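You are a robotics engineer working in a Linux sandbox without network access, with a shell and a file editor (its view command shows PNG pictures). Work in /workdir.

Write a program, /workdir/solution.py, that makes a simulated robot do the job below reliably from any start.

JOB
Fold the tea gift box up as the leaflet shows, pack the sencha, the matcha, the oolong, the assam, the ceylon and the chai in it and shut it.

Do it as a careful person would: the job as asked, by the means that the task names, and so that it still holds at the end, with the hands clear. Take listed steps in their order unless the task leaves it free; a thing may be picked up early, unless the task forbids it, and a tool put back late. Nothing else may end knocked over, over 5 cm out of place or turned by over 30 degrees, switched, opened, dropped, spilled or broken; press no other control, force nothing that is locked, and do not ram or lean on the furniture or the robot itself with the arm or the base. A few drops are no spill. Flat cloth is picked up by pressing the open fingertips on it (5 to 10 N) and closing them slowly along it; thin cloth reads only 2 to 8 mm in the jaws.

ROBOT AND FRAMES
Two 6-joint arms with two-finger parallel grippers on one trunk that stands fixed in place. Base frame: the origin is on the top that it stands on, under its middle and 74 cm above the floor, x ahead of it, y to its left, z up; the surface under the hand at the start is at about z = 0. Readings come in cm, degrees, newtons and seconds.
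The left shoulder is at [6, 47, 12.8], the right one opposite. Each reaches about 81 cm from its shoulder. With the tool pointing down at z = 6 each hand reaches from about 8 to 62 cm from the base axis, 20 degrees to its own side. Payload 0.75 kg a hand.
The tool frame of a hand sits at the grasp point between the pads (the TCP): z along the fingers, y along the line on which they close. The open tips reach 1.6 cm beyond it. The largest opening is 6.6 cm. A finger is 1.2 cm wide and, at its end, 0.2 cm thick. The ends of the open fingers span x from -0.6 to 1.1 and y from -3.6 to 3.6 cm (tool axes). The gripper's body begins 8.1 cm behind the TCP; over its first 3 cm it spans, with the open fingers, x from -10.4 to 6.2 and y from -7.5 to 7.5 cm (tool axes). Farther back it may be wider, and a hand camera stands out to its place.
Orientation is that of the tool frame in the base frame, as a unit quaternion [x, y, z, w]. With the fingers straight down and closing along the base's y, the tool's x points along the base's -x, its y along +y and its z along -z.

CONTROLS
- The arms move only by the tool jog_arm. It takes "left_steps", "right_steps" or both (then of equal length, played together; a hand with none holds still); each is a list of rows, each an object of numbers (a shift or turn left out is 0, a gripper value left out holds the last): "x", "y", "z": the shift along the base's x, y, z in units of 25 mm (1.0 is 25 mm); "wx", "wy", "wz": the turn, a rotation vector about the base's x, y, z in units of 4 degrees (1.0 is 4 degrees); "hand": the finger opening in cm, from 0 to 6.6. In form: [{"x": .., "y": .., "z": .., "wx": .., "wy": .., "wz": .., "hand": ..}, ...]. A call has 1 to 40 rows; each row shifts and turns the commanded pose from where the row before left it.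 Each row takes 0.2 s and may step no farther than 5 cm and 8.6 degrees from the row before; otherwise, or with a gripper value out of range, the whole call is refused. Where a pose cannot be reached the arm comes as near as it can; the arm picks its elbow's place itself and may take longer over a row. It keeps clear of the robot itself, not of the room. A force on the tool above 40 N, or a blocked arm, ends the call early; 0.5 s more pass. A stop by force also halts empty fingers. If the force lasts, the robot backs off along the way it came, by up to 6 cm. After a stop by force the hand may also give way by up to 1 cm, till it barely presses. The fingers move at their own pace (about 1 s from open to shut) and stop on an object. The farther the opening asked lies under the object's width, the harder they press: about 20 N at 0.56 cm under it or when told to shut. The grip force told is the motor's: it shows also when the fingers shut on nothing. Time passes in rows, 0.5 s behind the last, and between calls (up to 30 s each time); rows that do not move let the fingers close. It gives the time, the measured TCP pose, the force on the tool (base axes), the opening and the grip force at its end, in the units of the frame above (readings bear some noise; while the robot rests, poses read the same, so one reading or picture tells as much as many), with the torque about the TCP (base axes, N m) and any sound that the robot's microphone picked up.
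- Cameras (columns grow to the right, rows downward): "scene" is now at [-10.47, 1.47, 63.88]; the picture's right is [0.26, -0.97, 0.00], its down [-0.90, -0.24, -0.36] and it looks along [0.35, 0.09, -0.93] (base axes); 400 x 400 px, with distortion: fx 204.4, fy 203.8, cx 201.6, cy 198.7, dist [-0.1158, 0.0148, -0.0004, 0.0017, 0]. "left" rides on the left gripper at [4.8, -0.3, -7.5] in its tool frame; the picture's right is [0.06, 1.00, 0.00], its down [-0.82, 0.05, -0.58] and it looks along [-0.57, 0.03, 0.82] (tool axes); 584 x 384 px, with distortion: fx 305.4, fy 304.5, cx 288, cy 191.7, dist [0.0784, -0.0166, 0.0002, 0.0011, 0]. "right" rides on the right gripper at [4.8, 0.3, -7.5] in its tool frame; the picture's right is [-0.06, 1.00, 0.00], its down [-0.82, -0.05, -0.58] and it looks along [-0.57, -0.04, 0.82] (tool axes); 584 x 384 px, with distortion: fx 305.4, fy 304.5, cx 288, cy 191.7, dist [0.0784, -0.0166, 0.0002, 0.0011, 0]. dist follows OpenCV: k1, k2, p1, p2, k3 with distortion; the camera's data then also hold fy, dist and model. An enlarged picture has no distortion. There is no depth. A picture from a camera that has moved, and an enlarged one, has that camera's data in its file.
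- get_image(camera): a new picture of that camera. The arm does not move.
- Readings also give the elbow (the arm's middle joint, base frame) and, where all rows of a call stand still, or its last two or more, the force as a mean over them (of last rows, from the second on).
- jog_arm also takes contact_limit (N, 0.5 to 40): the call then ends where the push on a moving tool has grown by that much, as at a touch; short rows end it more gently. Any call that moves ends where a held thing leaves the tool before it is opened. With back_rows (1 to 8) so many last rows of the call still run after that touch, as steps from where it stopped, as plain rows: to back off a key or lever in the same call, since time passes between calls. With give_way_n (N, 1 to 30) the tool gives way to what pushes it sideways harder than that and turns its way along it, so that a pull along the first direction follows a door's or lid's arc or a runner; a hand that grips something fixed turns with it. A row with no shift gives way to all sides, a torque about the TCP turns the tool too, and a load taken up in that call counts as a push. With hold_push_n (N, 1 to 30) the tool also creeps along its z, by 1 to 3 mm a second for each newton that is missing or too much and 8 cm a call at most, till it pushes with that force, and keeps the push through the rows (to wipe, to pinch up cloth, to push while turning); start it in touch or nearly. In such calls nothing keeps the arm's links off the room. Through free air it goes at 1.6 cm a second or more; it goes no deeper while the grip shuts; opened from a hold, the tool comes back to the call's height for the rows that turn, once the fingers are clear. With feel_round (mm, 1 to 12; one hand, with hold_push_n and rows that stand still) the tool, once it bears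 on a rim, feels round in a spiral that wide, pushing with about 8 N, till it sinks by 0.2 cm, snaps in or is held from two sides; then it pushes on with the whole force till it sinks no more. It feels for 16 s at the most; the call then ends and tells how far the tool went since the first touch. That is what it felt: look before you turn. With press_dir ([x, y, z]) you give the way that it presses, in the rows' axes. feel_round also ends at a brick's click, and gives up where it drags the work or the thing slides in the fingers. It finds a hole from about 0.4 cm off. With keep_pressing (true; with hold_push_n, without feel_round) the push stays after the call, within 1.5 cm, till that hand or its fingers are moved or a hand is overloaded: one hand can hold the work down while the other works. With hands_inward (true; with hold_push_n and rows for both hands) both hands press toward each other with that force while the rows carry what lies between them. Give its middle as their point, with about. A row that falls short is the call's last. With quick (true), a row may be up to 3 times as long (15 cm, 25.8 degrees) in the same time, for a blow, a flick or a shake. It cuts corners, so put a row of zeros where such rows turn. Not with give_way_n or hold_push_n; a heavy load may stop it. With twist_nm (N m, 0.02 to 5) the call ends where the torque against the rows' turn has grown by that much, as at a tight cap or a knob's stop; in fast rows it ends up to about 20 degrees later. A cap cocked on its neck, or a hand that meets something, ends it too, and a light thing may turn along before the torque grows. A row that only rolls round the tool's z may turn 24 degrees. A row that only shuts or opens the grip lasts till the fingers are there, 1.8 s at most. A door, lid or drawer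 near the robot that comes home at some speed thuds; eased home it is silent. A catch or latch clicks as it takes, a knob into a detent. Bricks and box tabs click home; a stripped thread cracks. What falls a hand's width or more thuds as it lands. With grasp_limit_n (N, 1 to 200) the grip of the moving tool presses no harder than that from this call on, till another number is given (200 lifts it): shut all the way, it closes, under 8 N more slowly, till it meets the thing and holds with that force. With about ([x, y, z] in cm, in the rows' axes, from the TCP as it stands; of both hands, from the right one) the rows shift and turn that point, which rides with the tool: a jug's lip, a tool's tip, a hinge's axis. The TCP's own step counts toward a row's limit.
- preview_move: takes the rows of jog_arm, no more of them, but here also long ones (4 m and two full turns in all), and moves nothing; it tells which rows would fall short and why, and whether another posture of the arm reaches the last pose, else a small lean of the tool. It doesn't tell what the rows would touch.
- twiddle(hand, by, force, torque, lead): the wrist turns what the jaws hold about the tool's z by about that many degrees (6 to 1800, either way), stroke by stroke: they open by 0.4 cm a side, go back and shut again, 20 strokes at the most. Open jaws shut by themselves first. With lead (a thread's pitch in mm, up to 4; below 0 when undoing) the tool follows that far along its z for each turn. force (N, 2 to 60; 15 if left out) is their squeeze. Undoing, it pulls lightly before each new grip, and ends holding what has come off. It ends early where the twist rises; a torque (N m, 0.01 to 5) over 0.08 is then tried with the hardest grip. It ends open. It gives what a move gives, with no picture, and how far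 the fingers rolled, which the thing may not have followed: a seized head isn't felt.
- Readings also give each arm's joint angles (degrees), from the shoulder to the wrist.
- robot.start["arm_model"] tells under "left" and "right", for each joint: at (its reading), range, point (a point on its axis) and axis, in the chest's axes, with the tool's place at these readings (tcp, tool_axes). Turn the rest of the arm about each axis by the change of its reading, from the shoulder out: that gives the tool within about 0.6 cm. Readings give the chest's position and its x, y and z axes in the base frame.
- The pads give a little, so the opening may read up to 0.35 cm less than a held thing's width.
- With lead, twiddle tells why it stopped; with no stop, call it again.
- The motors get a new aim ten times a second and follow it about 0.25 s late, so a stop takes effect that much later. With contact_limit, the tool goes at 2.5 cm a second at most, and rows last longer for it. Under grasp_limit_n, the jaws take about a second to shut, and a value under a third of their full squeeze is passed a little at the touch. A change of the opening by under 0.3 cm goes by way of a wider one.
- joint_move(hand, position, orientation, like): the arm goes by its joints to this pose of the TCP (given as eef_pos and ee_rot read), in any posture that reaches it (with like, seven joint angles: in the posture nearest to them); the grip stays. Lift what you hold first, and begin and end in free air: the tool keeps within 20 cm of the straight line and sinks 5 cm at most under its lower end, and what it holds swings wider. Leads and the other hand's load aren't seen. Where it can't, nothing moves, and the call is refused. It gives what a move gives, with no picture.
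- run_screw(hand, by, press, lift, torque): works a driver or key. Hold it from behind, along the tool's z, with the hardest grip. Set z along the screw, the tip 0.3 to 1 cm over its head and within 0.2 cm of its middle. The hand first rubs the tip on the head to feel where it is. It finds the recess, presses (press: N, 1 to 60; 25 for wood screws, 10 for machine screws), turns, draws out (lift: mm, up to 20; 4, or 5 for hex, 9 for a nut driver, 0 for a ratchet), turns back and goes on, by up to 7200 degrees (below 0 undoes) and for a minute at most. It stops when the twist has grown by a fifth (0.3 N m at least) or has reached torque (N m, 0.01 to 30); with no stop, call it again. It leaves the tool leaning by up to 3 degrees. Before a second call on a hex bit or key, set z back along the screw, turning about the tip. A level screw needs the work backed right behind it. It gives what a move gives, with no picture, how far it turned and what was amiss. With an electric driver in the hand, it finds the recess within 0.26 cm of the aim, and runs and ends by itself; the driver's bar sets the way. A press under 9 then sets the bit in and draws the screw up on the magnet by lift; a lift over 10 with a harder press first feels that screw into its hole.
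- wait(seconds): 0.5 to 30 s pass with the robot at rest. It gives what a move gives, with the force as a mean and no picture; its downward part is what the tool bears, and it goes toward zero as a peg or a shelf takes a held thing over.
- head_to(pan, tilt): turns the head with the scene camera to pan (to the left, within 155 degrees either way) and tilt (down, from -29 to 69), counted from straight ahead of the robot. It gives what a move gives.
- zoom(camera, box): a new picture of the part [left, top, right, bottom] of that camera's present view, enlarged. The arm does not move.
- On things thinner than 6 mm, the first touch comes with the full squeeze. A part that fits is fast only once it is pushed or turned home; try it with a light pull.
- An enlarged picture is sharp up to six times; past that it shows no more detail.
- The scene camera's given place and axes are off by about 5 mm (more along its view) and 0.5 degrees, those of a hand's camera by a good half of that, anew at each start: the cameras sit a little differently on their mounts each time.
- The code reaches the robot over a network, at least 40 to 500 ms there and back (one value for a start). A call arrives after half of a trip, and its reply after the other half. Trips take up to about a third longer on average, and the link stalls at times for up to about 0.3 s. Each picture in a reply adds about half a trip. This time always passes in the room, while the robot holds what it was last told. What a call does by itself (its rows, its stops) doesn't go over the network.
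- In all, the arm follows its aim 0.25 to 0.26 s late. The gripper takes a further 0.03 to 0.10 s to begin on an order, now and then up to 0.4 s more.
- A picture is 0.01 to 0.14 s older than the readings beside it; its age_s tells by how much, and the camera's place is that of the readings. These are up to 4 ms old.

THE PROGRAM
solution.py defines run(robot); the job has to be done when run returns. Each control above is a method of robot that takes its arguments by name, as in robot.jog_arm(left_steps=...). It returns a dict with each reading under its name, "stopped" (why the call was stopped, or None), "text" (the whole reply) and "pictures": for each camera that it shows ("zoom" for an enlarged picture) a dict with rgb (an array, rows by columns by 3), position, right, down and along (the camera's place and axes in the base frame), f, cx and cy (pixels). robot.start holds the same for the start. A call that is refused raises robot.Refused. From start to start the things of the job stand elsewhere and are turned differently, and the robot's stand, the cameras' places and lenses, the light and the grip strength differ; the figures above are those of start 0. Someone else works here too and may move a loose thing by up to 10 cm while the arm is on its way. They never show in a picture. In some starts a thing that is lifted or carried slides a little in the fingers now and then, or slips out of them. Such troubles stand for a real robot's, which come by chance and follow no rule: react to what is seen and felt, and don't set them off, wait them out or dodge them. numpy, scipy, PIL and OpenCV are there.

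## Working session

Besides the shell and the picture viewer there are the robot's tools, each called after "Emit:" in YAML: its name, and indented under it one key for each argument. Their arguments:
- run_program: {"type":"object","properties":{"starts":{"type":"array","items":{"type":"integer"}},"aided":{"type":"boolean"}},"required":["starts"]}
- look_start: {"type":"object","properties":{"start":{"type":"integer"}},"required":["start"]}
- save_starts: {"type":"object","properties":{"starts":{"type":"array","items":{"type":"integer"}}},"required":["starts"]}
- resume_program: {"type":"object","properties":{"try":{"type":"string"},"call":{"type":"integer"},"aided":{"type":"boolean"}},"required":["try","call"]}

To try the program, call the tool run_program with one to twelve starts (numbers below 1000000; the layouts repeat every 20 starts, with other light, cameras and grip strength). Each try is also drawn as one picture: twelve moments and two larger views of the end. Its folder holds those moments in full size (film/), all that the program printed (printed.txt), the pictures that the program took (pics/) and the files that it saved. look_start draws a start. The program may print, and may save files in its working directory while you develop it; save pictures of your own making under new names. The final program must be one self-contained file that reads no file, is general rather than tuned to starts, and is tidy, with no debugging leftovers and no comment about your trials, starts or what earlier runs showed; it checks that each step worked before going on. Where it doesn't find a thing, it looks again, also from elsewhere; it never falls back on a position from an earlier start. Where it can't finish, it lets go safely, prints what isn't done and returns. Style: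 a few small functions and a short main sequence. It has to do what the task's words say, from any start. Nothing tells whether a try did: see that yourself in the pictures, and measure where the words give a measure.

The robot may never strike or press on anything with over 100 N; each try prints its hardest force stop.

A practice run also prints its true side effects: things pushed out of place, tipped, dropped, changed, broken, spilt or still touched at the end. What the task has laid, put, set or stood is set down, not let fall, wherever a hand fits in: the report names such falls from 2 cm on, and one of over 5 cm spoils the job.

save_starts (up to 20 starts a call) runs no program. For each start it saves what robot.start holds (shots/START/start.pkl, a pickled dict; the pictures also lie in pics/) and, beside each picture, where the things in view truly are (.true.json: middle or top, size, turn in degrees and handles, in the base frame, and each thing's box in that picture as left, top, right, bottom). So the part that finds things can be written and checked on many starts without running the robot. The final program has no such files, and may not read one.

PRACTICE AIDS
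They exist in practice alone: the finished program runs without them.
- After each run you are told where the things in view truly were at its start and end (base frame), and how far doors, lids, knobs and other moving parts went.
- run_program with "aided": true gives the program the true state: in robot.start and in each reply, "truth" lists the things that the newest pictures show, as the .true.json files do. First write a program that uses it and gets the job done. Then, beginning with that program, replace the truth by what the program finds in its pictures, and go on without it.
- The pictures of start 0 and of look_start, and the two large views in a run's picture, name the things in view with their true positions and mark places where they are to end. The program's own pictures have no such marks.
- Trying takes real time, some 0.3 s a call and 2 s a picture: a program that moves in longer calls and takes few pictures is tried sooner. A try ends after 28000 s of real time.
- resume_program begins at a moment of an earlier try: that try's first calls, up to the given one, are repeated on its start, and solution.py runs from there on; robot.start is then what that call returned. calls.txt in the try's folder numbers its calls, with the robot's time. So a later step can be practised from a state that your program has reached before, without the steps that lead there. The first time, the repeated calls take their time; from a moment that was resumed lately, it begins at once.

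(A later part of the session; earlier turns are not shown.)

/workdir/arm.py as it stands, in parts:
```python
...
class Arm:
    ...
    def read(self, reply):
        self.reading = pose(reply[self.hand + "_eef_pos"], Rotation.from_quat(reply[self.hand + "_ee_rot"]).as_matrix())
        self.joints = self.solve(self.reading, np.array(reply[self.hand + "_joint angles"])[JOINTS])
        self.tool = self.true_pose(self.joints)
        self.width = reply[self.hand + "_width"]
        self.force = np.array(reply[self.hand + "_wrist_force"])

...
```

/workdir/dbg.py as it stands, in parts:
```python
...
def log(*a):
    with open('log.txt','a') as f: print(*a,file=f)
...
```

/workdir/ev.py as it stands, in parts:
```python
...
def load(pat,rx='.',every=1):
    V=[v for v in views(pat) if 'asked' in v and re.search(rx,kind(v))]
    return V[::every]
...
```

```bash
cd /workdir && cat arm.py
```

```text
# ---------------------------------------------------------------- the arms

JOINTS = [0, 1, 3, 4, 5, 6]  # the third of the seven readings is no joint
LAG = np.array([0.2, 0.55, 0.55, 0.4, 0.45, 0.25])  # degrees that friction keeps each joint behind its aim
STIFFNESS = np.array([1.2, 4.5, 4.5, 2.0, 3.0, 1.0])  # N m per degree
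PLAY = np.diag([0.08, 0.08, 0.08, 0.4, 0.4, 0.3]) ** 2  # how far the hand strays from its calibration
TIP = np.array([0.39, 0.0, 1.56])  # the middle of the shut fingers' end, in the tool frame
OPEN = 6.6
MAST_BERTH = 12.0  # how far a passing hand keeps from the trunk

# A stretch of a hand's way: the tool's true pose at its end, its push there (N), cm a row, the jaws' opening.
Leg = namedtuple("Leg", "pose push step width", defaults=(np.zeros(3), 4.0, None))


class Failure(Exception):
    """A step of the job can't be done."""


def as_row(step):
    return dict(zip(("x", "y", "z", "wx", "wy", "wz"), (step / [2.5, 2.5, 2.5, 4, 4, 4]).tolist()))


def finger_edges(width):
    """Points on the fingers' outlines as the hand camera sees them, the edges' directions and the finger's side."""
    lines = [((0.88, 0, 1.55), (-0.1, 0, 1.57)), ((-0.1, 0, 1.57), (-1.6, 0.41, -2.5)),
             ((1.49, 1.51, -1.5), (0.88, 0.2, 1.55))]
    rows = [(((1 - t) * a + t * b + (0, width / 2, 0)) * (1, s, 1), (b - a) * (1, s, 1), s)
            for s in (1, -1) for a, b in np.array(lines) for t in np.linspace(0.15, 0.85, 10)]
    return map(np.array, zip(*rows))


def camera_mount(view, mount, width):
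    """The hand camera's true place in the tool frame, found from where the fingers show against something light."""
    points, along, side = finger_edges(width)
    shift = np.zeros(3)
    for reach in (25, 10, 4):
        at, on, *moved = (view.pixels(points + d, pose(shift) @ mount) for d in (0, 0.01 * along, *(-0.01 * np.eye(3))))
        normal = (on - at) @ [[0, 1], [-1, 0]] * side[:, None]
        normal /= np.linalg.norm(normal, axis=1, keepdims=True)
        steps = np.arange(-reach, reach + 1)
        light = sample(view.light, at[:, None] + steps[None, :, None] * normal[:, None])
        rise = np.maximum(np.diff(light), 0) * (light[:, :-1] < 0.5)
        peak = rise * (np.abs(np.arange(2 * reach) - rise.argmax(1)[:, None]) <= 2)
        off = peak @ (steps[:-1] + 0.5) / (peak.sum(1) + 1e-9)
        slopes = np.stack([((m - at) * normal).sum(1) / 0.01 for m in moved], 1)
        good = peak.sum(1) > 0.1
        shift += least_squares(lambda d: np.r_[(slopes @ d - off)[good], (shift + d) / 0.3], np.zeros(3),
                               loss="cauchy").x
    return pose(shift) @ mount


class Arm:
    """One arm: where its hand truly is, and which aims take it along a way."""

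    def __init__(self, hand, start):
        self.hand, self.side = hand, SIDE[hand]
        model = start["arm_model"][hand]
        self.zero, self.range, self.axes, self.points = (
            np.array(model[k], float)[JOINTS] for k in ("at", "range", "axis", "point"))
        self.points += start["chest position"]
        self.range[2, 0] = 15  # the elbow is never quite stretched
        self.home = pose(np.add(model["tcp"], start["chest position"]),
                         Rotation.from_matrix(np.transpose(model["tool_axes"])).as_matrix())
        self.bias = np.zeros(9)  # of the six joints and of the arm's foot
        self.bias_spread = np.diag([1.2, 1.2, 1.2, 2.5, 2, 2.5, 0.9, 0.9, 0.3]) ** 2
        self.stray = np.zeros(6)
        self.sag = np.array([0, -0.5, -0.45, 0, -0.15, 0])  # degrees that its weight takes each joint off its aim
        self.read(start)
        self.restart()
        self.mount = np.linalg.inv(self.reading) @ View(start["pictures"][hand]).place

    def chain(self, joints):
        """The tool's pose at these joint angles, and how each joint shifts and turns it (per degree)."""
        frame, axes, points = np.eye(4), [], []
        for axis, point, angle in zip(self.axes, self.points, joints - self.zero):
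            axes.append(frame[:3, :3] @ axis)
            points.append(carry(frame, point))
            frame = frame @ turn_about(point, axis, angle)
        tool = frame @ self.home
        return tool, np.hstack([np.radians(np.cross(axes, tool[:3, 3] - points)), axes]).T

    def solve(self, target, joints):
        """The joint angles near the given ones that put the tool at the target."""
        weight = np.array([1, 1, 1, 0.3, 0.3, 0.3])
        for _ in range(40):
            tool, slopes = self.chain(joints)
            miss, slopes = between(tool, target) * weight, slopes * weight[:, None]
            if np.abs(miss).max() < 0.004:
                break
            step = np.linalg.solve(slopes.T @ slopes + 2e-4 * np.eye(6), slopes.T @ miss)
            joints = np.clip(joints + step / max(1, np.abs(step).max() / 15), *self.range.T)
        return joints

    def true_pose(self, joints):
        tool = pose(self.bias[6:]) @ self.chain(joints + self.bias[:6])[0]
        return nudge(self.stray, tool[:3, 3]) @ tool

    def joints_for(self, target, joints):
        target = pose(-self.bias[6:]) @ nudge(-self.stray, target[:3, 3]) @ target
        return self.solve(target, joints + self.bias[:6]) - self.bias[:6]

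    def read(self, reply):
        self.reading = pose(reply[self.hand + "_eef_pos"], Rotation.from_quat(reply[self.hand + "_ee_rot"]).as_matrix())
        self.joints = self.solve(self.reading, np.array(reply[self.hand + "_joint angles"])[JOINTS])
        self.tool = self.true_pose(self.joints)
        self.width = reply[self.hand + "_width"]
        self.force = np.array(reply[self.hand + "_wrist_force"])

    def row(self, leg):
        """The row that takes the tool to the end of a short leg, in spite of friction."""
        wish = self.joints_for(leg.pose, self.wish)
        lean = np.degrees(self.chain(wish)[1][:3].T @ leg.push) / 100 / STIFFNESS
        self.drag = np.clip(self.drag + (wish + lean - self.wish - self.lean) / 0.12, -1, 1)
        self.wish, self.lean, self.goal, self.push = wish, lean, leg.pose, leg.push
        step = between(self.aim, self.chain(wish + lean + LAG * self.drag + self.sag)[0])
        step /= max(1, np.linalg.norm(step[:3]) / 4.9, np.linalg.norm(step[3:]) / 8.5)
        self.aim = nudge(step, self.aim[:3, 3]) @ self.aim
        return as_row(step) if leg.width is None else as_row(step) | {"hand": float(leg.width)}

    def divide(self, way):
        """The way in legs of one row each."""
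        legs = [Leg(self.goal, self.push)]
        for leg in way:
            start, push = legs[-1][:2]
            span = between(start, leg.pose)
            count = max(np.linalg.norm(span[:3]) / leg.step, np.linalg.norm(span[3:]) / 7,
                        np.linalg.norm(leg.push - push) / 7, 0.01)
            legs += [leg._replace(pose=nudge(span * t, start[:3, 3]) @ start, push=push + t * (leg.push - push))
                     for t in np.linspace(0, 1, int(np.ceil(count)) + 1)[1:]]
        return legs[1:]

    def restart(self):
        """Goes on from where the arm stands."""
        self.aim, self.goal, self.wish = self.reading, self.tool, self.joints
        self.push, self.lean, self.drag = np.zeros(3), np.zeros(6), np.zeros(6)

    def learn_sag(self):
        """After a move through free air: aims off by what the joints fell short."""
        self.sag = np.clip(self.sag + 0.5 * np.clip(self.wish - self.joints, -0.6, 0.6), -1.5, 1.5)

    def tip(self, offset=0.0):
        return carry(self.tool, TIP + (0, offset, 0))


def hand_pose(tip, pointing, closing, offset=0.0):
    """The tool's pose with the fingers' end (or a point `offset` beside it) at `tip`."""
    z = unit(pointing)
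    y = unit(closing - z * np.dot(closing, z))
    axes = np.column_stack([np.cross(y, z), y, z])
    return pose(tip - axes @ (TIP + (0, offset, 0)), axes)


class Station:
    """The robot with its two arms, and what is known of the box."""

    def __init__(self, robot):
        self.robot = robot
        self.arms = {hand: Arm(hand, robot.start) for hand in SIDE}
        self.overview = View(robot.start["pictures"]["scene"])
        self.scene_shift = np.eye(4)
        self.flat = np.eye(4)  # where the blank lay at first, with its flap at the leaflet
        self.clicks = 0
        self.box = dict.fromkeys(["x", "y", "yaw", *NAMES[1:]], 0.0)  # its place, and the angle of each crease

    def take(self, reply):
        self.clicks += str(reply.get("heard")).count("click")
        for arm in self.arms.values():
            arm.read(reply)
        return reply

    def frame(self, panel="floor", **angles):
        """Where a panel is, or where it would be with these creases folded so."""
        return panel_frames({**self.box, **angles})[panel]

    def spot(self, hand, x, y, z):
        """A point given in the box's axes, with y counted toward the hand's own side."""
        return carry(self.frame(), (x, SIDE[hand] * y, z))

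    def finger(self, hand, tip, tilt, swing, twist=None, offset=0.0):
        """The hand's pose with its fingers' end at `tip`.

        It leans by `tilt` toward its own side, turned by `swing` toward the lid. The jaws' line is turned
        by `twist` in the same way; `offset` picks a point on it, outward from the middle."""
        s = SIDE[hand]
        lean, jaws = (turn(UP, self.box["yaw"] - s * a)[:, 1] for a in (swing, swing if twist is None else twist))
        pointing = -UP * np.cos(np.radians(tilt)) - s * lean * np.sin(np.radians(tilt))
        return hand_pose(tip, pointing, jaws, s * offset)

    def over(self, hand, target, height=7.0, width=None):
        """A way up, across at that height and down to the target."""
        def raised(at):
            return pose(UP * max(0.0, height + 3.3 * abs(at[2, 1]) - carry(at, TIP)[2])) @ at

        if np.abs(between(self.arms[hand].goal, target)).max() < 1:
            return [Leg(target, width=width)]
        start, end = raised(self.arms[hand].goal), raised(target)
        half_way = nudge(between(start, end) / 2, start[:3, 3]) @ start
        if start[:3, 0] @ end[:3, 0] < -0.6:  # the wrist turns the way round that it can
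            half_way = self.finger(hand, carry(half_way, TIP), 0, 0, 90)
        half_way[0, 3] = max(half_way[0, 3], np.sqrt(max(0, MAST_BERTH ** 2 - half_way[1, 3] ** 2)))
        return [Leg(start), Leg(half_way), Leg(end, width=width), Leg(target, step=3)]

    def move(self, ways, free=False, laden=False, most=None):
        """Takes hands along their ways, side by side. With `free` they end in free air; `most` limits their push."""
        limit = {"contact_limit": most} if most else {}
        todo = {hand: self.arms[hand].divide(way) for hand, way in ways.items() if way}
        while todo:
            done = min(40, max(map(len, todo.values())))
            reply = self.take(self.robot.jog_arm(**limit, **{
                hand + "_steps": [*map(self.arms[hand].row, legs[:done]), *[{"x": 0}] * (done - len(legs))]
                for hand, legs in todo.items()}))
            if reply["stopped"] or "out of reach" in reply["text"]:
                holds = {hand: [Leg(arm.goal, arm.push)] for hand, arm in self.arms.items()
                         if hand not in todo and arm.push.any()}
                for arm in self.arms.values():
                    arm.restart()
                if laden or "left the tool" not in reply["text"]:
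                    raise Failure("a move was stopped")
                done = int(re.search(r"row (\d+)", reply["text"])[1])  # a finger only lost its touch with the card
                todo = {hand: legs[min(done, len(legs)) - 1:] for hand, legs in todo.items()} | holds
            else:
                todo = {hand: legs[done:] for hand, legs in todo.items() if legs[done:]}
        for hand in ways if free else ():
            self.arms[hand].learn_sag()

    def can_reach(self, hand, targets, width):
        arm = self.arms[hand]
        aims = [arm.aim] + [arm.chain(arm.joints_for(target, arm.wish) + arm.sag)[0] for target in targets]
        rows = [as_row(between(*pair)) | {"hand": width} for pair in zip(aims, aims[1:])]
        return "short" not in self.robot.preview_move(**{hand + "_steps": rows})["text"]

    def renew_aim(self, hand):
        """Tells a hand in free air its aim outright; a broken-off call leaves it in doubt."""
        aim = self.arms[hand].aim
        with suppress(self.robot.Refused):
            self.take(self.robot.joint_move(hand=hand, position=aim[:3, 3].tolist(),
                                            orientation=Rotation.from_matrix(aim[:3, :3]).as_quat().tolist(),
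                                            like=np.insert(self.arms[hand].joints, 2, 0).tolist()))

    def settle(self, hand, within=0.12):
        """Corrects a hand that stands in free air till it is at its goal."""
        arm = self.arms[hand]
        for _ in range(2):
            if np.linalg.norm(arm.tool[:3, 3] - arm.goal[:3, 3]) > within:
                self.move({hand: [Leg(arm.goal)]}, free=True)

    def hand_view(self, hand):
        arm = self.arms[hand]
        view = View(self.robot.get_image(camera=hand)["pictures"][hand])
        view.place = arm.tool @ arm.mount
        return view

    def scene_view(self, points):
        """An enlarged picture of the part of the scene that holds these points."""
        pixels = self.overview.pixels(points, self.scene_shift @ self.overview.place)
        middle, half = (pixels.max(0) + pixels.min(0)) / 2, np.ptp(pixels, axis=0).max() / 2 + 6
        box = np.clip(np.r_[middle - half, middle + half], 0, np.tile(self.overview.light.shape[::-1], 2))
        return View(self.robot.zoom(camera="scene", box=box.astype(int).tolist())["pictures"]["zoom"], self.scene_shift)

    def look(self, panels=(), guesses=()):
        """Finds anew where the box lies and how far these panels are folded; `guesses` are other ways it may stand."""
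        for _ in range(2):
            states = [{**self.box, **guess} for guess in ({}, *guesses)]
            view = self.scene_view(np.vstack([box_corners(state) for state in states]))
            fits = [fit_folds(view, place_box(view, state, 5), panels) for state in states]
            _, quality, state = max(fits, key=lambda fit: fit[0])
            if quality > 0.33:
                self.box = state
                return
            view = self.scene_view(np.vstack([box_corners(self.box) + shift for shift in ((12, 12, 0), (-12, -12, 0))]))
            self.box = place_box(view, self.box, 14)
        raise Failure("the box isn't seen")

    def calibrate(self, hand):
        """Learns from the blank in the hand's picture how the arm truly stands."""
        arm = self.arms[hand]
        arm.stray = np.zeros(6)
        tool = arm.tool = arm.true_pose(arm.joints)
        slopes = np.hstack([arm.chain(arm.joints)[1], np.eye(6)[:, :3]])
        spread = slopes @ arm.bias_spread @ slopes.T + PLAY
        _, shift, share, left = fit_box(self.hand_view(hand), self.box, {}, spread, tool[:3, 3])
        if share < 0.4:
            raise Failure("a hand's camera doesn't see the box")
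        seen = shift @ tool
        gain = arm.bias_spread @ slopes.T @ np.linalg.inv(spread)
        arm.bias += gain @ between(tool, seen)
        arm.bias_spread -= gain @ (spread - left) @ gain.T
        arm.stray = between(arm.true_pose(arm.joints), seen)
        arm.tool = seen
        arm.goal = arm.true_pose(arm.wish)
```

```bash
cd /workdir && grep -H "TEXT\|STOP" runs/09*_start*/log.txt runs/086_start*/log.txt runs/077_start*/log.txt | grep -v "start164.*joint 6" | cut -c6-210; grep -n "^262\|^ *262\|^263" runs/090_start164/calls.txt | cut -c1-900
```

```text
090_start161/log.txt:  STOP stopped in row 16 (left hand): the arm was blocked (hand on something outside); the commanded pose is now the measured one
090_start163/log.txt:  STOP stopped in row 1 (left hand): the held thing left the tool; the commanded pose is now the measured one
090_start163/log.txt:  STOP stopped in row 6 (left hand): the force on the tool passed its limit at 51 N (the readings are from after the stop); the commanded pose is now the mea
090_start164/log.txt:  STOP stopped in row 11 (left hand): the held thing left the tool; the commanded pose is now the measured one
090_start164/log.txt:  TEXT ['right hand out of reach, approached as far as the arm can: row 7 (row 7: the arm is stretched; short by 0.5 cm and 1.0 degrees)']
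090_start166/log.txt:  STOP stopped in row 11 (left hand): the held thing left the tool; the commanded pose is now the measured one
090_start166/log.txt:  TEXT ["left hand out of reach, approached as far as the arm can: row 3 (row 3: the arm would meet the robot's body; short by 0.4 cm and 0.0 degrees)"]
090_start168/log.txt:  STOP stopped in row 14 (right hand): the force on the tool passed its limit at 40 N (the readings are from after the stop); the commanded pose is now the m
090_start168/log.txt:  STOP stopped in row 16 (left hand): the force on the tool passed its limit at 40 N (the readings are from after the stop); the commanded pose is now the me
090_start168/log.txt:  STOP stopped in row 15 (left hand): the force on the tool passed its limit at 40 N (the readings are from after the stop); the commanded pose is now the me
090_start168/log.txt:  STOP stopped in row 15 (left hand): the force on the tool passed its limit at 40 N (the readings are from after the stop); the commanded pose is now the me
090_start169/log.txt:  STOP stopped in row 12 (left hand): the held thing left the tool; the commanded pose is now the measured one
086_start143/log.txt:  STOP stopped in row 11 (left hand): the held thing left the tool; the commanded pose is now the measured one
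086_start144/log.txt:  STOP stopped in row 11 (left hand): the held thing left the tool; the commanded pose is now the measured one
086_start144/log.txt:  STOP stopped in row 1 (left hand): the held thing left the tool; the commanded pose is now the measured one
086_start146/log.txt:  STOP stopped in row 12 (left hand): the held thing left the tool; the commanded pose is now the measured one
086_start148/log.txt:  TEXT ["left hand out of reach, approached as far as the arm can: row 3 (row 3: the arm would meet the robot's body; short by 0.6 cm and 3.0 degrees)"]
086_start148/log.txt:  TEXT ["left hand out of reach, approached as far as the arm can: row 1 (row 1: the arm would meet the robot's body; short by 1.0 cm and 2.0 degrees)"]
086_start148/log.txt:  TEXT ["left hand out of reach, approached as far as the arm can: row 1 (row 1: the arm would meet the robot's body; short by 3.0 cm and 2.0 degrees)"]
086_start149/log.txt:  STOP stopped in row 12 (left hand): the held thing left the tool; the commanded pose is now the measured one
086_start150/log.txt:  STOP stopped in row 12 (left hand): the force on the tool passed its limit at 47 N (the readings are from after the stop); the commanded pose is now the me
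086_start150/log.txt:  STOP stopped in row 5 (left hand): the force on the tool passed its limit at 54 N (the readings are from after the stop); the commanded pose is now the mea
086_start150/log.txt:  STOP stopped in row 5 (left hand): the force on the tool passed its limit at 51 N (the readings are from after the stop); the commanded pose is now the mea
086_start151/log.txt:  STOP stopped in row 11 (left hand): the held thing left the tool; the commanded pose is now the measured one
086_start152/log.txt:  STOP stopped in row 12 (left hand): the held thing left the tool; the commanded pose is now the measured one
077_start112/log.txt:  STOP stopped in row 12 (right hand): the force on the tool passed its limit at 40 N (the readings are from after the stop); the commanded pose is now the m
077_start117/log.txt:  STOP stopped in row 11 (left hand): the held thing left the tool; the commanded pose is now the measured one
077_start119/log.txt:  STOP stopped in row 12 (left hand): the held thing left the tool; the commanded pose is now the measured one
077_start131/log.txt:  STOP stopped in row 11 (left hand): the held thing left the tool; the commanded pose is now the measured one
262:262 649.8 s jog_arm
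263:263 651.5 s jog_arm
```

```bash
cd /workdir && for s in 163 166; do echo "#### $s"; awk '/== pack_tin sencha/{p=1} /== pack_tin matcha/{p=0} p' runs/090_start$s/log.txt | cut -c1-170; done; grep -h "survey" runs/090_start163/log.txt | head -1;  grep -h "survey" runs/090_start166/log.txt | head -1
```

```text
#### 163
== pack_tin sencha #176
== pick_tin left #176
#178 423s  l -13.1,17.1,4.4 e 0.3,-0.1,0.8 F -0,-1,3 w5.6 | 
#180 424s  l -13.2,17.3,0.9 e 0.3,-0.2,0.3 F -0,-1,2 w5.6 | 
#181 426s  l -13.3,17.3,0.8 e 0.2,-0.1,0.2 F 1,4,15 w3.6 | 
== set_tin_down left #181
#182 428s  l -5.4,18.1,7.0 e 0.4,-0.4,0.3 F -0,4,-0 w3.6 | 
#183 430s  l -2.0,4.4,6.6 e 0.0,0.1,-0.3 F -2,5,-1 w3.6 | 
#184 431s  l -2.1,4.5,3.5 e -0.1,0.1,-0.1 F 1,-0,3 w3.7 | 
  STOP stopped in row 1 (left hand): the held thing left the tool; the commanded pose is now the measured one
#186 433s  l -1.7,3.9,4.1 e 0.4,-0.4,0.5 F -1,2,-3 | 
#187 434s  l -1.7,3.8,4.2 e 0.4,-0.5,0.5 F 1,-1,-0 | 
  STOP stopped in row 6 (left hand): the force on the tool passed its limit at 51 N (the readings are from after the stop); the commanded pose is now the mea
#188 436s  l -1.8,4.2,2.2 e 0.0,0.0,0.0 F 0,-0,1 | 
!! set_tin_down left: a move was stopped
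== back_off left #188
#189 438s  l -1.6,4.0,9.5 e 0.2,-0.3,-0.1 F 2,-1,-3 w3.2 | 
#190 440s  r 16.8,-34.4,20.4 e 0.8,0.0,0.3 F 0,0,-3 w3.2 | 
#191 442s  l 7.1,24.6,11.9 e 0.3,-0.1,-0.1 F -4,0,-1 w3.2 | r 15.6,-32.5,12.0 e 0.7,0.2,-0.0 F 1,1,3 w3.2 | 
#194 444s  l 7.0,24.7,11.9 e 0.3,-0.0,-0.1 F -1,1,2 w3.2 | r 15.3,-32.6,11.5 e 0.5,0.1,-0.5 F -0,1,3 w3.2 | 
#195 look  | off  | unseen 
#196 survey  se(-1.8,4.8) ma(-3.5,-23.2) oo(-2.1,18.7) as(2.7,-23.4) ce(5.6,19.0) ch(12.1,-21.1)
== pick_tin left #196
#198 449s  l -1.6,4.8,3.0 e 0.1,-0.0,-0.7 F -0,-1,3 w4.6 | 
#200 450s  l -1.6,4.8,0.3 e 0.1,0.2,-0.4 F 0,1,11 w4.6 | x=13.9
#201 451s  l -1.9,4.8,0.3 e -0.1,0.1,-0.4 F -2,1,8 w3.7 | 
== set_tin_down left #201
#202 453s  l -1.9,4.7,7.1 e -0.1,0.0,-0.2 F 0,-1,-4 w3.7 | 
#203 455s  l -2.0,4.2,6.7 e 0.0,-0.1,-0.2 F -1,0,4 w3.7 | 
#204 456s  l -2.1,4.5,3.4 e -0.0,0.1,-0.3 F 0,-0,2 w3.7 | 
#205 457s  l -2.1,4.5,3.4 e -0.1,0.1,-0.3 F 1,-1,-1 w3.7 | 
#206 458s  l -2.1,4.6,3.4 e -0.1,0.3,-0.2 F -0,0,0 w3.7 | 
#207 460s  l -2.0,4.4,0.9 e 0.0,0.1,-0.0 F 0,1,1 w3.7 | 
#208 462s  l -2.1,4.2,7.4 e -0.0,-0.1,0.4 F 0,-1,-3 w4.5 | x=14.1 y=11.3 yaw=-8
#209 464s  l 6.8,24.3,12.7 e 0.0,-0.4,0.7 F -4,-0,-2 w4.5 | r 15.2,-32.7,11.3 e 0.4,0.0,-0.7 F 1,0,2 w3.2 | 
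#210 look  | off back=-2 | unseen 
#211 survey  se(-1.9,4.3) ma(-3.4,-23.6) oo(-2.0,18.3) as(2.8,-23.7) ce(5.7,18.7) ch(12.2,-21.5)
#### 166
== pack_tin sencha #173
== pick_tin left #173
#175 423s  l -10.9,19.7,4.0 e 0.6,0.2,0.3 F -1,-0,2 w5.5 | 
  TEXT ["left hand out of reach, approached as far as the arm can: row 3 (row 3: the arm would meet the robot's body; short by 0.4 cm and 0.0 degrees)"]
#177 424s  l -11.1,20.0,1.2 e 0.0,0.0,0.0 F 0,-1,3 w5.5 | 
!! pick_tin left: a move was stopped
== back_off left #177
#178 426s  l -11.5,20.2,8.6 e -0.2,0.3,-0.1 F 0,0,-4 | 
#179 428s  r 13.7,-34.0,19.7 e 0.3,0.1,-0.0 F 1,0,-3 w3.2 | 
#180 430s  l 8.8,25.4,11.5 e -0.4,0.0,-0.5 F -5,1,-2 | r 12.6,-32.5,11.8 e 0.3,0.0,-0.2 F -1,-2,1 w3.2 | 
#183 433s  l 8.9,25.5,11.7 e -0.4,0.2,-0.3 F -3,1,-1 | r 12.3,-32.4,11.3 e 0.0,0.1,-0.7 F 0,-1,1 w3.2 | 
#184 look  | off  | unseen 
#185 survey  se(-11.5,20.0) ma(-9.0,-24.9) oo(-2.9,19.1) as(-0.2,-21.6) ce(4.6,19.5) ch(10.9,-20.2)
== pick_tin left #185
#191 439s  l -11.3,19.9,3.4 e 0.3,0.4,-0.3 F -1,0,2 w5.5 | 
#193 440s  l -11.1,20.2,0.5 e 0.3,0.4,-0.2 F -0,0,4 w5.5 | 
#194 442s  l -11.1,20.2,0.4 e 0.3,0.3,-0.2 F 0,2,8 w3.6 | 
== set_tin_down left #194
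#195 443s  l -3.8,20.0,7.0 e -0.2,-0.3,-0.1 F -2,2,-1 w3.6 | 
#196 446s  l -1.9,4.7,6.9 e 0.2,0.3,-0.1 F -1,6,-1 w3.6 | 
#197 447s  l -2.1,4.8,3.5 e -0.0,0.4,-0.2 F 1,-1,4 w3.6 | 
#198 448s  l -2.1,4.8,3.3 e -0.1,0.5,-0.3 F -1,1,2 w3.6 | 
#199 448s  l -2.1,4.8,3.3 e -0.1,0.5,-0.4 F -1,5,-0 w3.6 | 
#200 450s  l -2.1,4.3,0.8 e -0.1,-0.0,-0.2 F -0,-1,3 w3.6 | 
#201 452s  l -2.1,4.2,7.0 e -0.1,-0.2,0.1 F 0,-0,-3 w4.4 | y=9.8
#202 455s  l 9.3,25.6,12.4 e 0.1,0.2,0.4 F -3,-1,-3 w4.4 | r 12.3,-32.4,11.1 e -0.1,0.1,-0.9 F -1,-1,1 w3.2 | 
#203 look  | off  | unseen 
#204 survey  se(-1.8,4.1) ma(-8.5,-25.4) oo(-3.1,18.7) as(0.3,-22.0) ce(4.4,19.2) ch(11.4,-20.4)
#176 survey  se(-13.5,17.4) ma(-3.5,-23.2) oo(-2.1,18.7) as(2.7,-23.4) ce(5.6,19.0) ch(12.1,-21.1)
#173 survey  se(-11.4,20.0) ma(-9.1,-24.9) oo(-2.9,19.1) as(-0.3,-21.6) ce(4.6,19.5) ch(10.9,-20.2)
```

```bash
cd /workdir && cat > /tmp/elb.py <<'E'
import pickle,glob,sys,re,numpy as np
np.set_printoptions(precision=1,suppress=True,linewidth=200)
d=pickle.load(open('runs/090_start164/snaps.pkl','rb'))
for n in (260,261,262,263,264,283,284,285):
    a=pickle.loads(d[n])[1]['right']; print(n,'joints',a['joints'],'wish',a['wish'],'read',a['reading'][:3,3],'aim',a['aim'][:3,3],'sag',a['sag'])
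print(a['range'].T, a['bias'])
for r in sorted(glob.glob('runs/090_start*')+glob.glob('runs/086_start*')):
    d=pickle.load(open(r+'/snaps.pkl','rb')); L=open(r+'/log.txt').read()
    marks=[(int(m[2]),m[1]) for m in re.finditer(r'== (\w+).* #(\d+)',L)]
    best={}
    for n in d:
        s=pickle.loads(d[n]); a=s[1]['right']; ph=[p for k,p in marks if k<n]; ph=ph[-1] if ph else ''
        e=min(a['joints'][2],a['wish'][2])
        if e<best.get(ph,(45,))[0]: best[ph]=(e,s[0]['box']['y'],s[0]['box']['x'])
    print(r[5:],' '.join(f'{k}:{v[0]:.0f}(y{v[1]:.1f})' for k,v in best.items() if v[0]<36))
E
python3 /tmp/elb.py
```

```text
260 joints [ 68.7  18.  105.5   2.3  58.1  29.1] wish [ 68.8  18.7 105.    1.9  58.1  29.8] read [ 19.7 -10.    3. ] aim [ 19.7 -10.3   1.9] sag [ 0.6 -0.4  1.  -0.7 -1.4  1.5]
261 joints [ 68.4  13.6 100.    2.1  68.6  29. ] wish [ 68.8  13.2 100.4   1.9  68.2  29.8] read [19.9 -9.9  8.6] aim [19.8 -9.8  9.1] sag [ 0.8 -0.6  1.2 -0.8 -1.5  1.5]
262 joints [ 79.5  63.2  16.4   1.9 107.2  41.2] wish [ 79.5  63.2  16.4   1.9 107.2  41.2] read [15.7  8.8  6.6] aim [15.7  8.8  6.6] sag [ 0.8 -0.6  1.2 -0.8 -1.5  1.5]
263 joints [ 80.2  63.4  19.4   1.3 112.3  42.2] wish [ 79.5  66.6  14.9   1.9 115.7  41.2] read [14.8  6.3  5.3] aim [14.7  6.1  4.2] sag [ 0.5 -0.3  0.9 -0.5 -1.2  1.2]
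264 joints [ 69.1  12.8 101.4   1.7  67.2  30.9] wish [ 68.8  13.2 100.4   1.9  68.3  29.8] read [ 19.5 -10.    8.5] aim [ 19.5 -10.1   8.6] sag [ 0.3 -0.1  0.6 -0.4 -0.9  0.9]
283 joints [68.7 13.2 99.7  1.4 70.4 31.2] wish [68.7 12.2 99.6  1.9 70.  30.9] read [ 19.8 -10.4   9. ] aim [20.1 -9.8 10.5] sag [-0.  -0.2 -0.4  0.1 -0.2  0.3]
284 joints [78.5 52.7 33.1  1.7 96.6 40.9] wish [78.6 51.4 34.4  1.9 96.  40.8] read [16.7  8.5  8.5] aim [16.4  8.7  9.3] sag [-0.  -0.5 -0.1  0.3 -0.5  0.2]
285 joints [78.6 52.7 40.5  2.  89.4 40.9] wish [78.6 51.3 40.9  1.9 89.6 40.8] read [16.5  8.6  4.6] aim [16.4  8.7  6. ] sag [-0.  -0.8  0.1  0.3 -0.4  0.1]
[[-175. -104.   15. -175. -105. -175.]
 [ 175.   70.  178.  175.  126.  175.]] [ 0.3  0.4  0.1 -1.9 -2.  -1.8 -0.8  0.2 -0.1]
086_start142 fold_front_ear:32(y16.7)
086_start143 fold_front_ear:35(y16.2)
086_start144 fold_front_ear:35(y16.4) set_tin_down:15(y10.4)
086_start145 fold_front_ear:30(y16.3) set_tin_down:24(y9.2)
086_start146 fold_front_ear:35(y16.3)
086_start147 set_tin_down:29(y9.9)
086_start148 
086_start149 fold_front_ear:33(y16.4) set_tin_down:31(y9.4)
086_start150 
086_start151 fold_front_ear:28(y16.7) set_tin_down:32(y9.2)
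086_start152 fold_front_ear:34(y16.3) set_tin_down:25(y9.6)
086_start153 
090_start160 set_tin_down:24(y10.0)
090_start161 set_tin_down:32(y10.1)
090_start162 
090_start163 fold_front_ear:28(y16.5) set_tin_down:14(y10.4)
090_start164 set_tin_down:15(y10.8)
090_start165 fold_front_ear:35(y16.4) set_tin_down:31(y9.5)
090_start166 set_tin_down:33(y9.2)
090_start167 fold_front_ear:30(y16.6) set_tin_down:29(y8.9)
090_start168 
090_start169 
090_start170 set_tin_down:31(y9.8)
090_start171 fold_front_ear:31(y16.7)
```

```bash
cd /workdir && cat > /tmp/lifts.py <<'E'
import pickle,glob,sys,re,numpy as np
for r in sorted(glob.glob('runs/0[789]*_start*')):
    if r[5:8] not in('070','071','072','073','074','075','077','086','090'): continue
    try: L=open(r+'/log.txt').read(); d=pickle.load(open(r+'/snaps.pkl','rb'))
    except: continue
    if '== lift_ear' not in L: continue
    a=L[L.index('== wedge_side'):]; a=a[:a.index('== straighten') if '== straighten' in a else None]
    out=[]
    for line in a.split('\n'):
        if line.startswith('=='): out.append('['+line.split()[1][:4]+']')
        m=re.match(r'#(\d+) look',line)
        if m:
            s=pickle.loads(d[int(m[1])]); out.append(f"ear {s[2]['left back ear']:.0f}/{s[0]['box']['left back ear']:.0f} side {s[2]['left side']:.0f}/{s[0]['box']['left side']:.0f};")
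        if 'STOP' in line: out.append('STOP')
    print(r[5:],' '.join(out))
E
python3 /tmp/lifts.py; grep -h -B1 "== set_tin_down" runs/090_start*/log.txt runs/086*/log.txt runs/077*/log.txt | grep -o " w[0-9.]*" | sort | uniq -c
```

```text
070_start10 [wedg] [lift] ear 10/10 side 0/0; ear 12/13 side 47/44;
070_start11 [wedg] [lift] ear 8/9 side 0/0; ear 11/14 side 45/44;
070_start13 [wedg] [lift] ear 7/6 side 0/0; [lift] ear 37/26 side 3/0; ear 82/81 side 35/36;
070_start14 [wedg] [lift] ear 12/13 side 0/0; ear 15/17 side 47/45;
070_start16 [wedg] [lift] ear 6/6 side 0/0; ear 11/11 side 47/45;
070_start17 [wedg] [lift] ear 13/14 side 1/0; ear 15/14 side 46/45;
070_start18 [wedg] [lift] ear 5/5 side 0/0; [lift] ear 30/24 side 2/0; ear 31/25 side 42/40;
070_start19 [wedg] [lift] ear 13/14 side 0/0; ear 14/15 side 48/47;
070_start5 [wedg] [lift] ear 10/9 side 0/0; ear 13/12 side 49/47;
070_start7 [wedg] [lift] ear 13/13 side 0/0; ear 14/13 side 50/49;
070_start8 [wedg] [lift] ear 13/13 side 1/0; ear 14/12 side 49/46;
070_start9 [wedg] [lift] ear 6/5 side 0/0; [lift] ear 28/23 side 2/0; ear 29/19 side 51/49;
075_start20 [wedg] [lift] ear 6/4 side 0/0; [lift] ear 31/24 side 2/0; ear 31/23 side 49/47;
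075_start21 [wedg] [lift] ear 12/13 side 0/0; ear 14/14 side 53/51;
075_start22 [wedg] [lift] ear 8/8 side 0/0; ear 10/13 side 48/46;
075_start23 [wedg] [lift] ear 14/14 side 1/0; ear 15/14 side 50/48;
075_start24 [wedg] [lift] ear 6/6 side 0/0; ear 10/17 side 45/34;
075_start25 [wedg] [lift] ear 13/15 side 1/0; ear 15/15 side 50/50;
075_start26 [wedg] [lift] ear 8/6 side 0/0; ear 10/11 side 47/44;
075_start28 [wedg] [lift] ear 13/11 side 1/0; ear 14/12 side 49/47;
075_start32 [wedg] [lift] ear 7/7 side 0/0; ear 10/12 side 46/40;
075_start33 [wedg] [lift] ear 7/7 side 0/0; ear 12/12 side 48/46;
075_start35 [wedg] [lift] ear 12/13 side 0/0; ear 14/13 side 49/49;
075_start38 [wedg] [lift] ear 14/12 side 1/0; ear 16/15 side 50/47;
077_start112 [wedg] [lift] ear 6/5 side 0/0; [lift] ear 36/27 side 2/0; ear 36/37 side 51/47;
077_start113 [wedg] [lift] ear 6/5 side 0/0; [lift] ear 30/21 side 2/0; ear 31/22 side 44/43;
077_start114 [wedg] [lift] ear 14/13 side 1/0; ear 16/15 side 49/47;
077_start115 [wedg] [lift] ear 14/13 side 1/0; ear 15/15 side 48/49;
077_start116 [wedg] [lift] ear 12/13 side 1/0; ear 13/13 side 50/49;
077_start117 [wedg] [lift] ear 13/14 side 0/0; ear 15/14 side 45/44;
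077_start118 [wedg] [lift] ear 8/6 side 0/0; ear 10/12 side 46/42;
077_start119 [wedg] [lift] ear 6/6 side 0/0; ear 11/10 side 48/45;
077_start120 [wedg] [lift] ear 5/5 side 0/0; [lift] ear 32/23 side 3/0; ear 32/35 side 50/48;
077_start121 [wedg] [lift] ear 7/6 side 0/0; ear 11/11 side 48/47;
077_start131 [wedg] [lift] ear 8/5 side 0/0; [lift] ear 37/30 side 1/0; ear 37/15 side 47/46;
077_start135 [wedg] [lift] ear 13/14 side 1/0; ear 14/15 side 54/51;
086_start142 [wedg] [lift] ear 13/12 side 1/0; ear 15/14 side 48/46;
086_start143 [wedg] [lift] ear 8/8 side 0/0; ear 11/11 side 49/45;
086_start144 [wedg] [lift] ear 6/7 side 0/0; ear 11/13 side 48/45;
086_start145 [wedg] [lift] ear 13/10 side 1/0; ear 14/11 side 49/47;
086_start146 [wedg] [lift] ear 13/13 side 0/0; ear 14/14 side 49/44;
086_start147 [wedg] [lift] ear 12/13 side 0/0; ear 14/13 side 47/46;
086_start148 [wedg] [lift] ear 6/4 side 0/0; [lift] ear 30/21 side 2/0; ear 30/18 side 48/45;
086_start149 [wedg] [lift] ear 12/13 side 1/0; ear 14/13 side 50/47;
086_start150 [wedg] [lift] ear 0/1 side 0/0; [lift] ear 0/0 side 0/0; [lift] ear 0/1 side 0/0; [back] ear 0/0 side 0/-3; [wedg] [lift] ear 10/10 side 0/-3; ear 12/12 side 45/43;
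086_start151 [wedg] [lift] ear 14/13 side 1/0; ear 16/14 side 45/44;
086_start152 [wedg] [lift] ear 6/7 side 0/0; ear 10/10 side 46/46;
086_start153 [wedg] [lift] ear 11/14 side 0/0; ear 14/15 side 47/47;
090_start160 [wedg] [lift] ear 13/11 side 1/0; ear 15/15 side 51/47;
090_start161 [wedg] [lift] ear 4/3 side 0/0; [lift] ear 40/28 side 1/0; STOP [back] ear 35/29 side 0/2; [wedg] ear 40/29 side 51/50;
090_start162 [wedg] [lift] ear 7/6 side 0/0; [lift] ear 35/28 side 1/0; ear 35/33 side 48/48;
090_start163 [wedg] [lift] ear 5/3 side 0/0; [lift] ear 35/25 side 2/0; ear 35/22 side 47/45;
090_start164 [wedg] [lift] ear 13/14 side 0/0; ear 15/15 side 48/47;
090_start165 [wedg] [lift] ear 12/11 side 0/0; ear 14/13 side 45/42;
090_start166 [wedg] [lift] ear 9/8 side 0/0; ear 12/10 side 48/44;
090_start167 [wedg] [lift] ear 12/13 side 0/0; ear 14/15 side 51/47;
090_start168 [wedg] [lift] ear 13/12 side 0/0; STOP [back] ear 14/24 side 32/21;
090_start169 [wedg] [lift] ear 12/11 side 1/0; ear 14/11 side 48/46;
090_start170 [wedg] [lift] ear 12/10 side 1/0; ear 14/12 side 48/45;
090_start171 [wedg] [lift] ear 8/9 side 0/0; ear 10/10 side 43/42;
      1  w
    124  w3.6
     66  w3.7
      2  w3.9
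```

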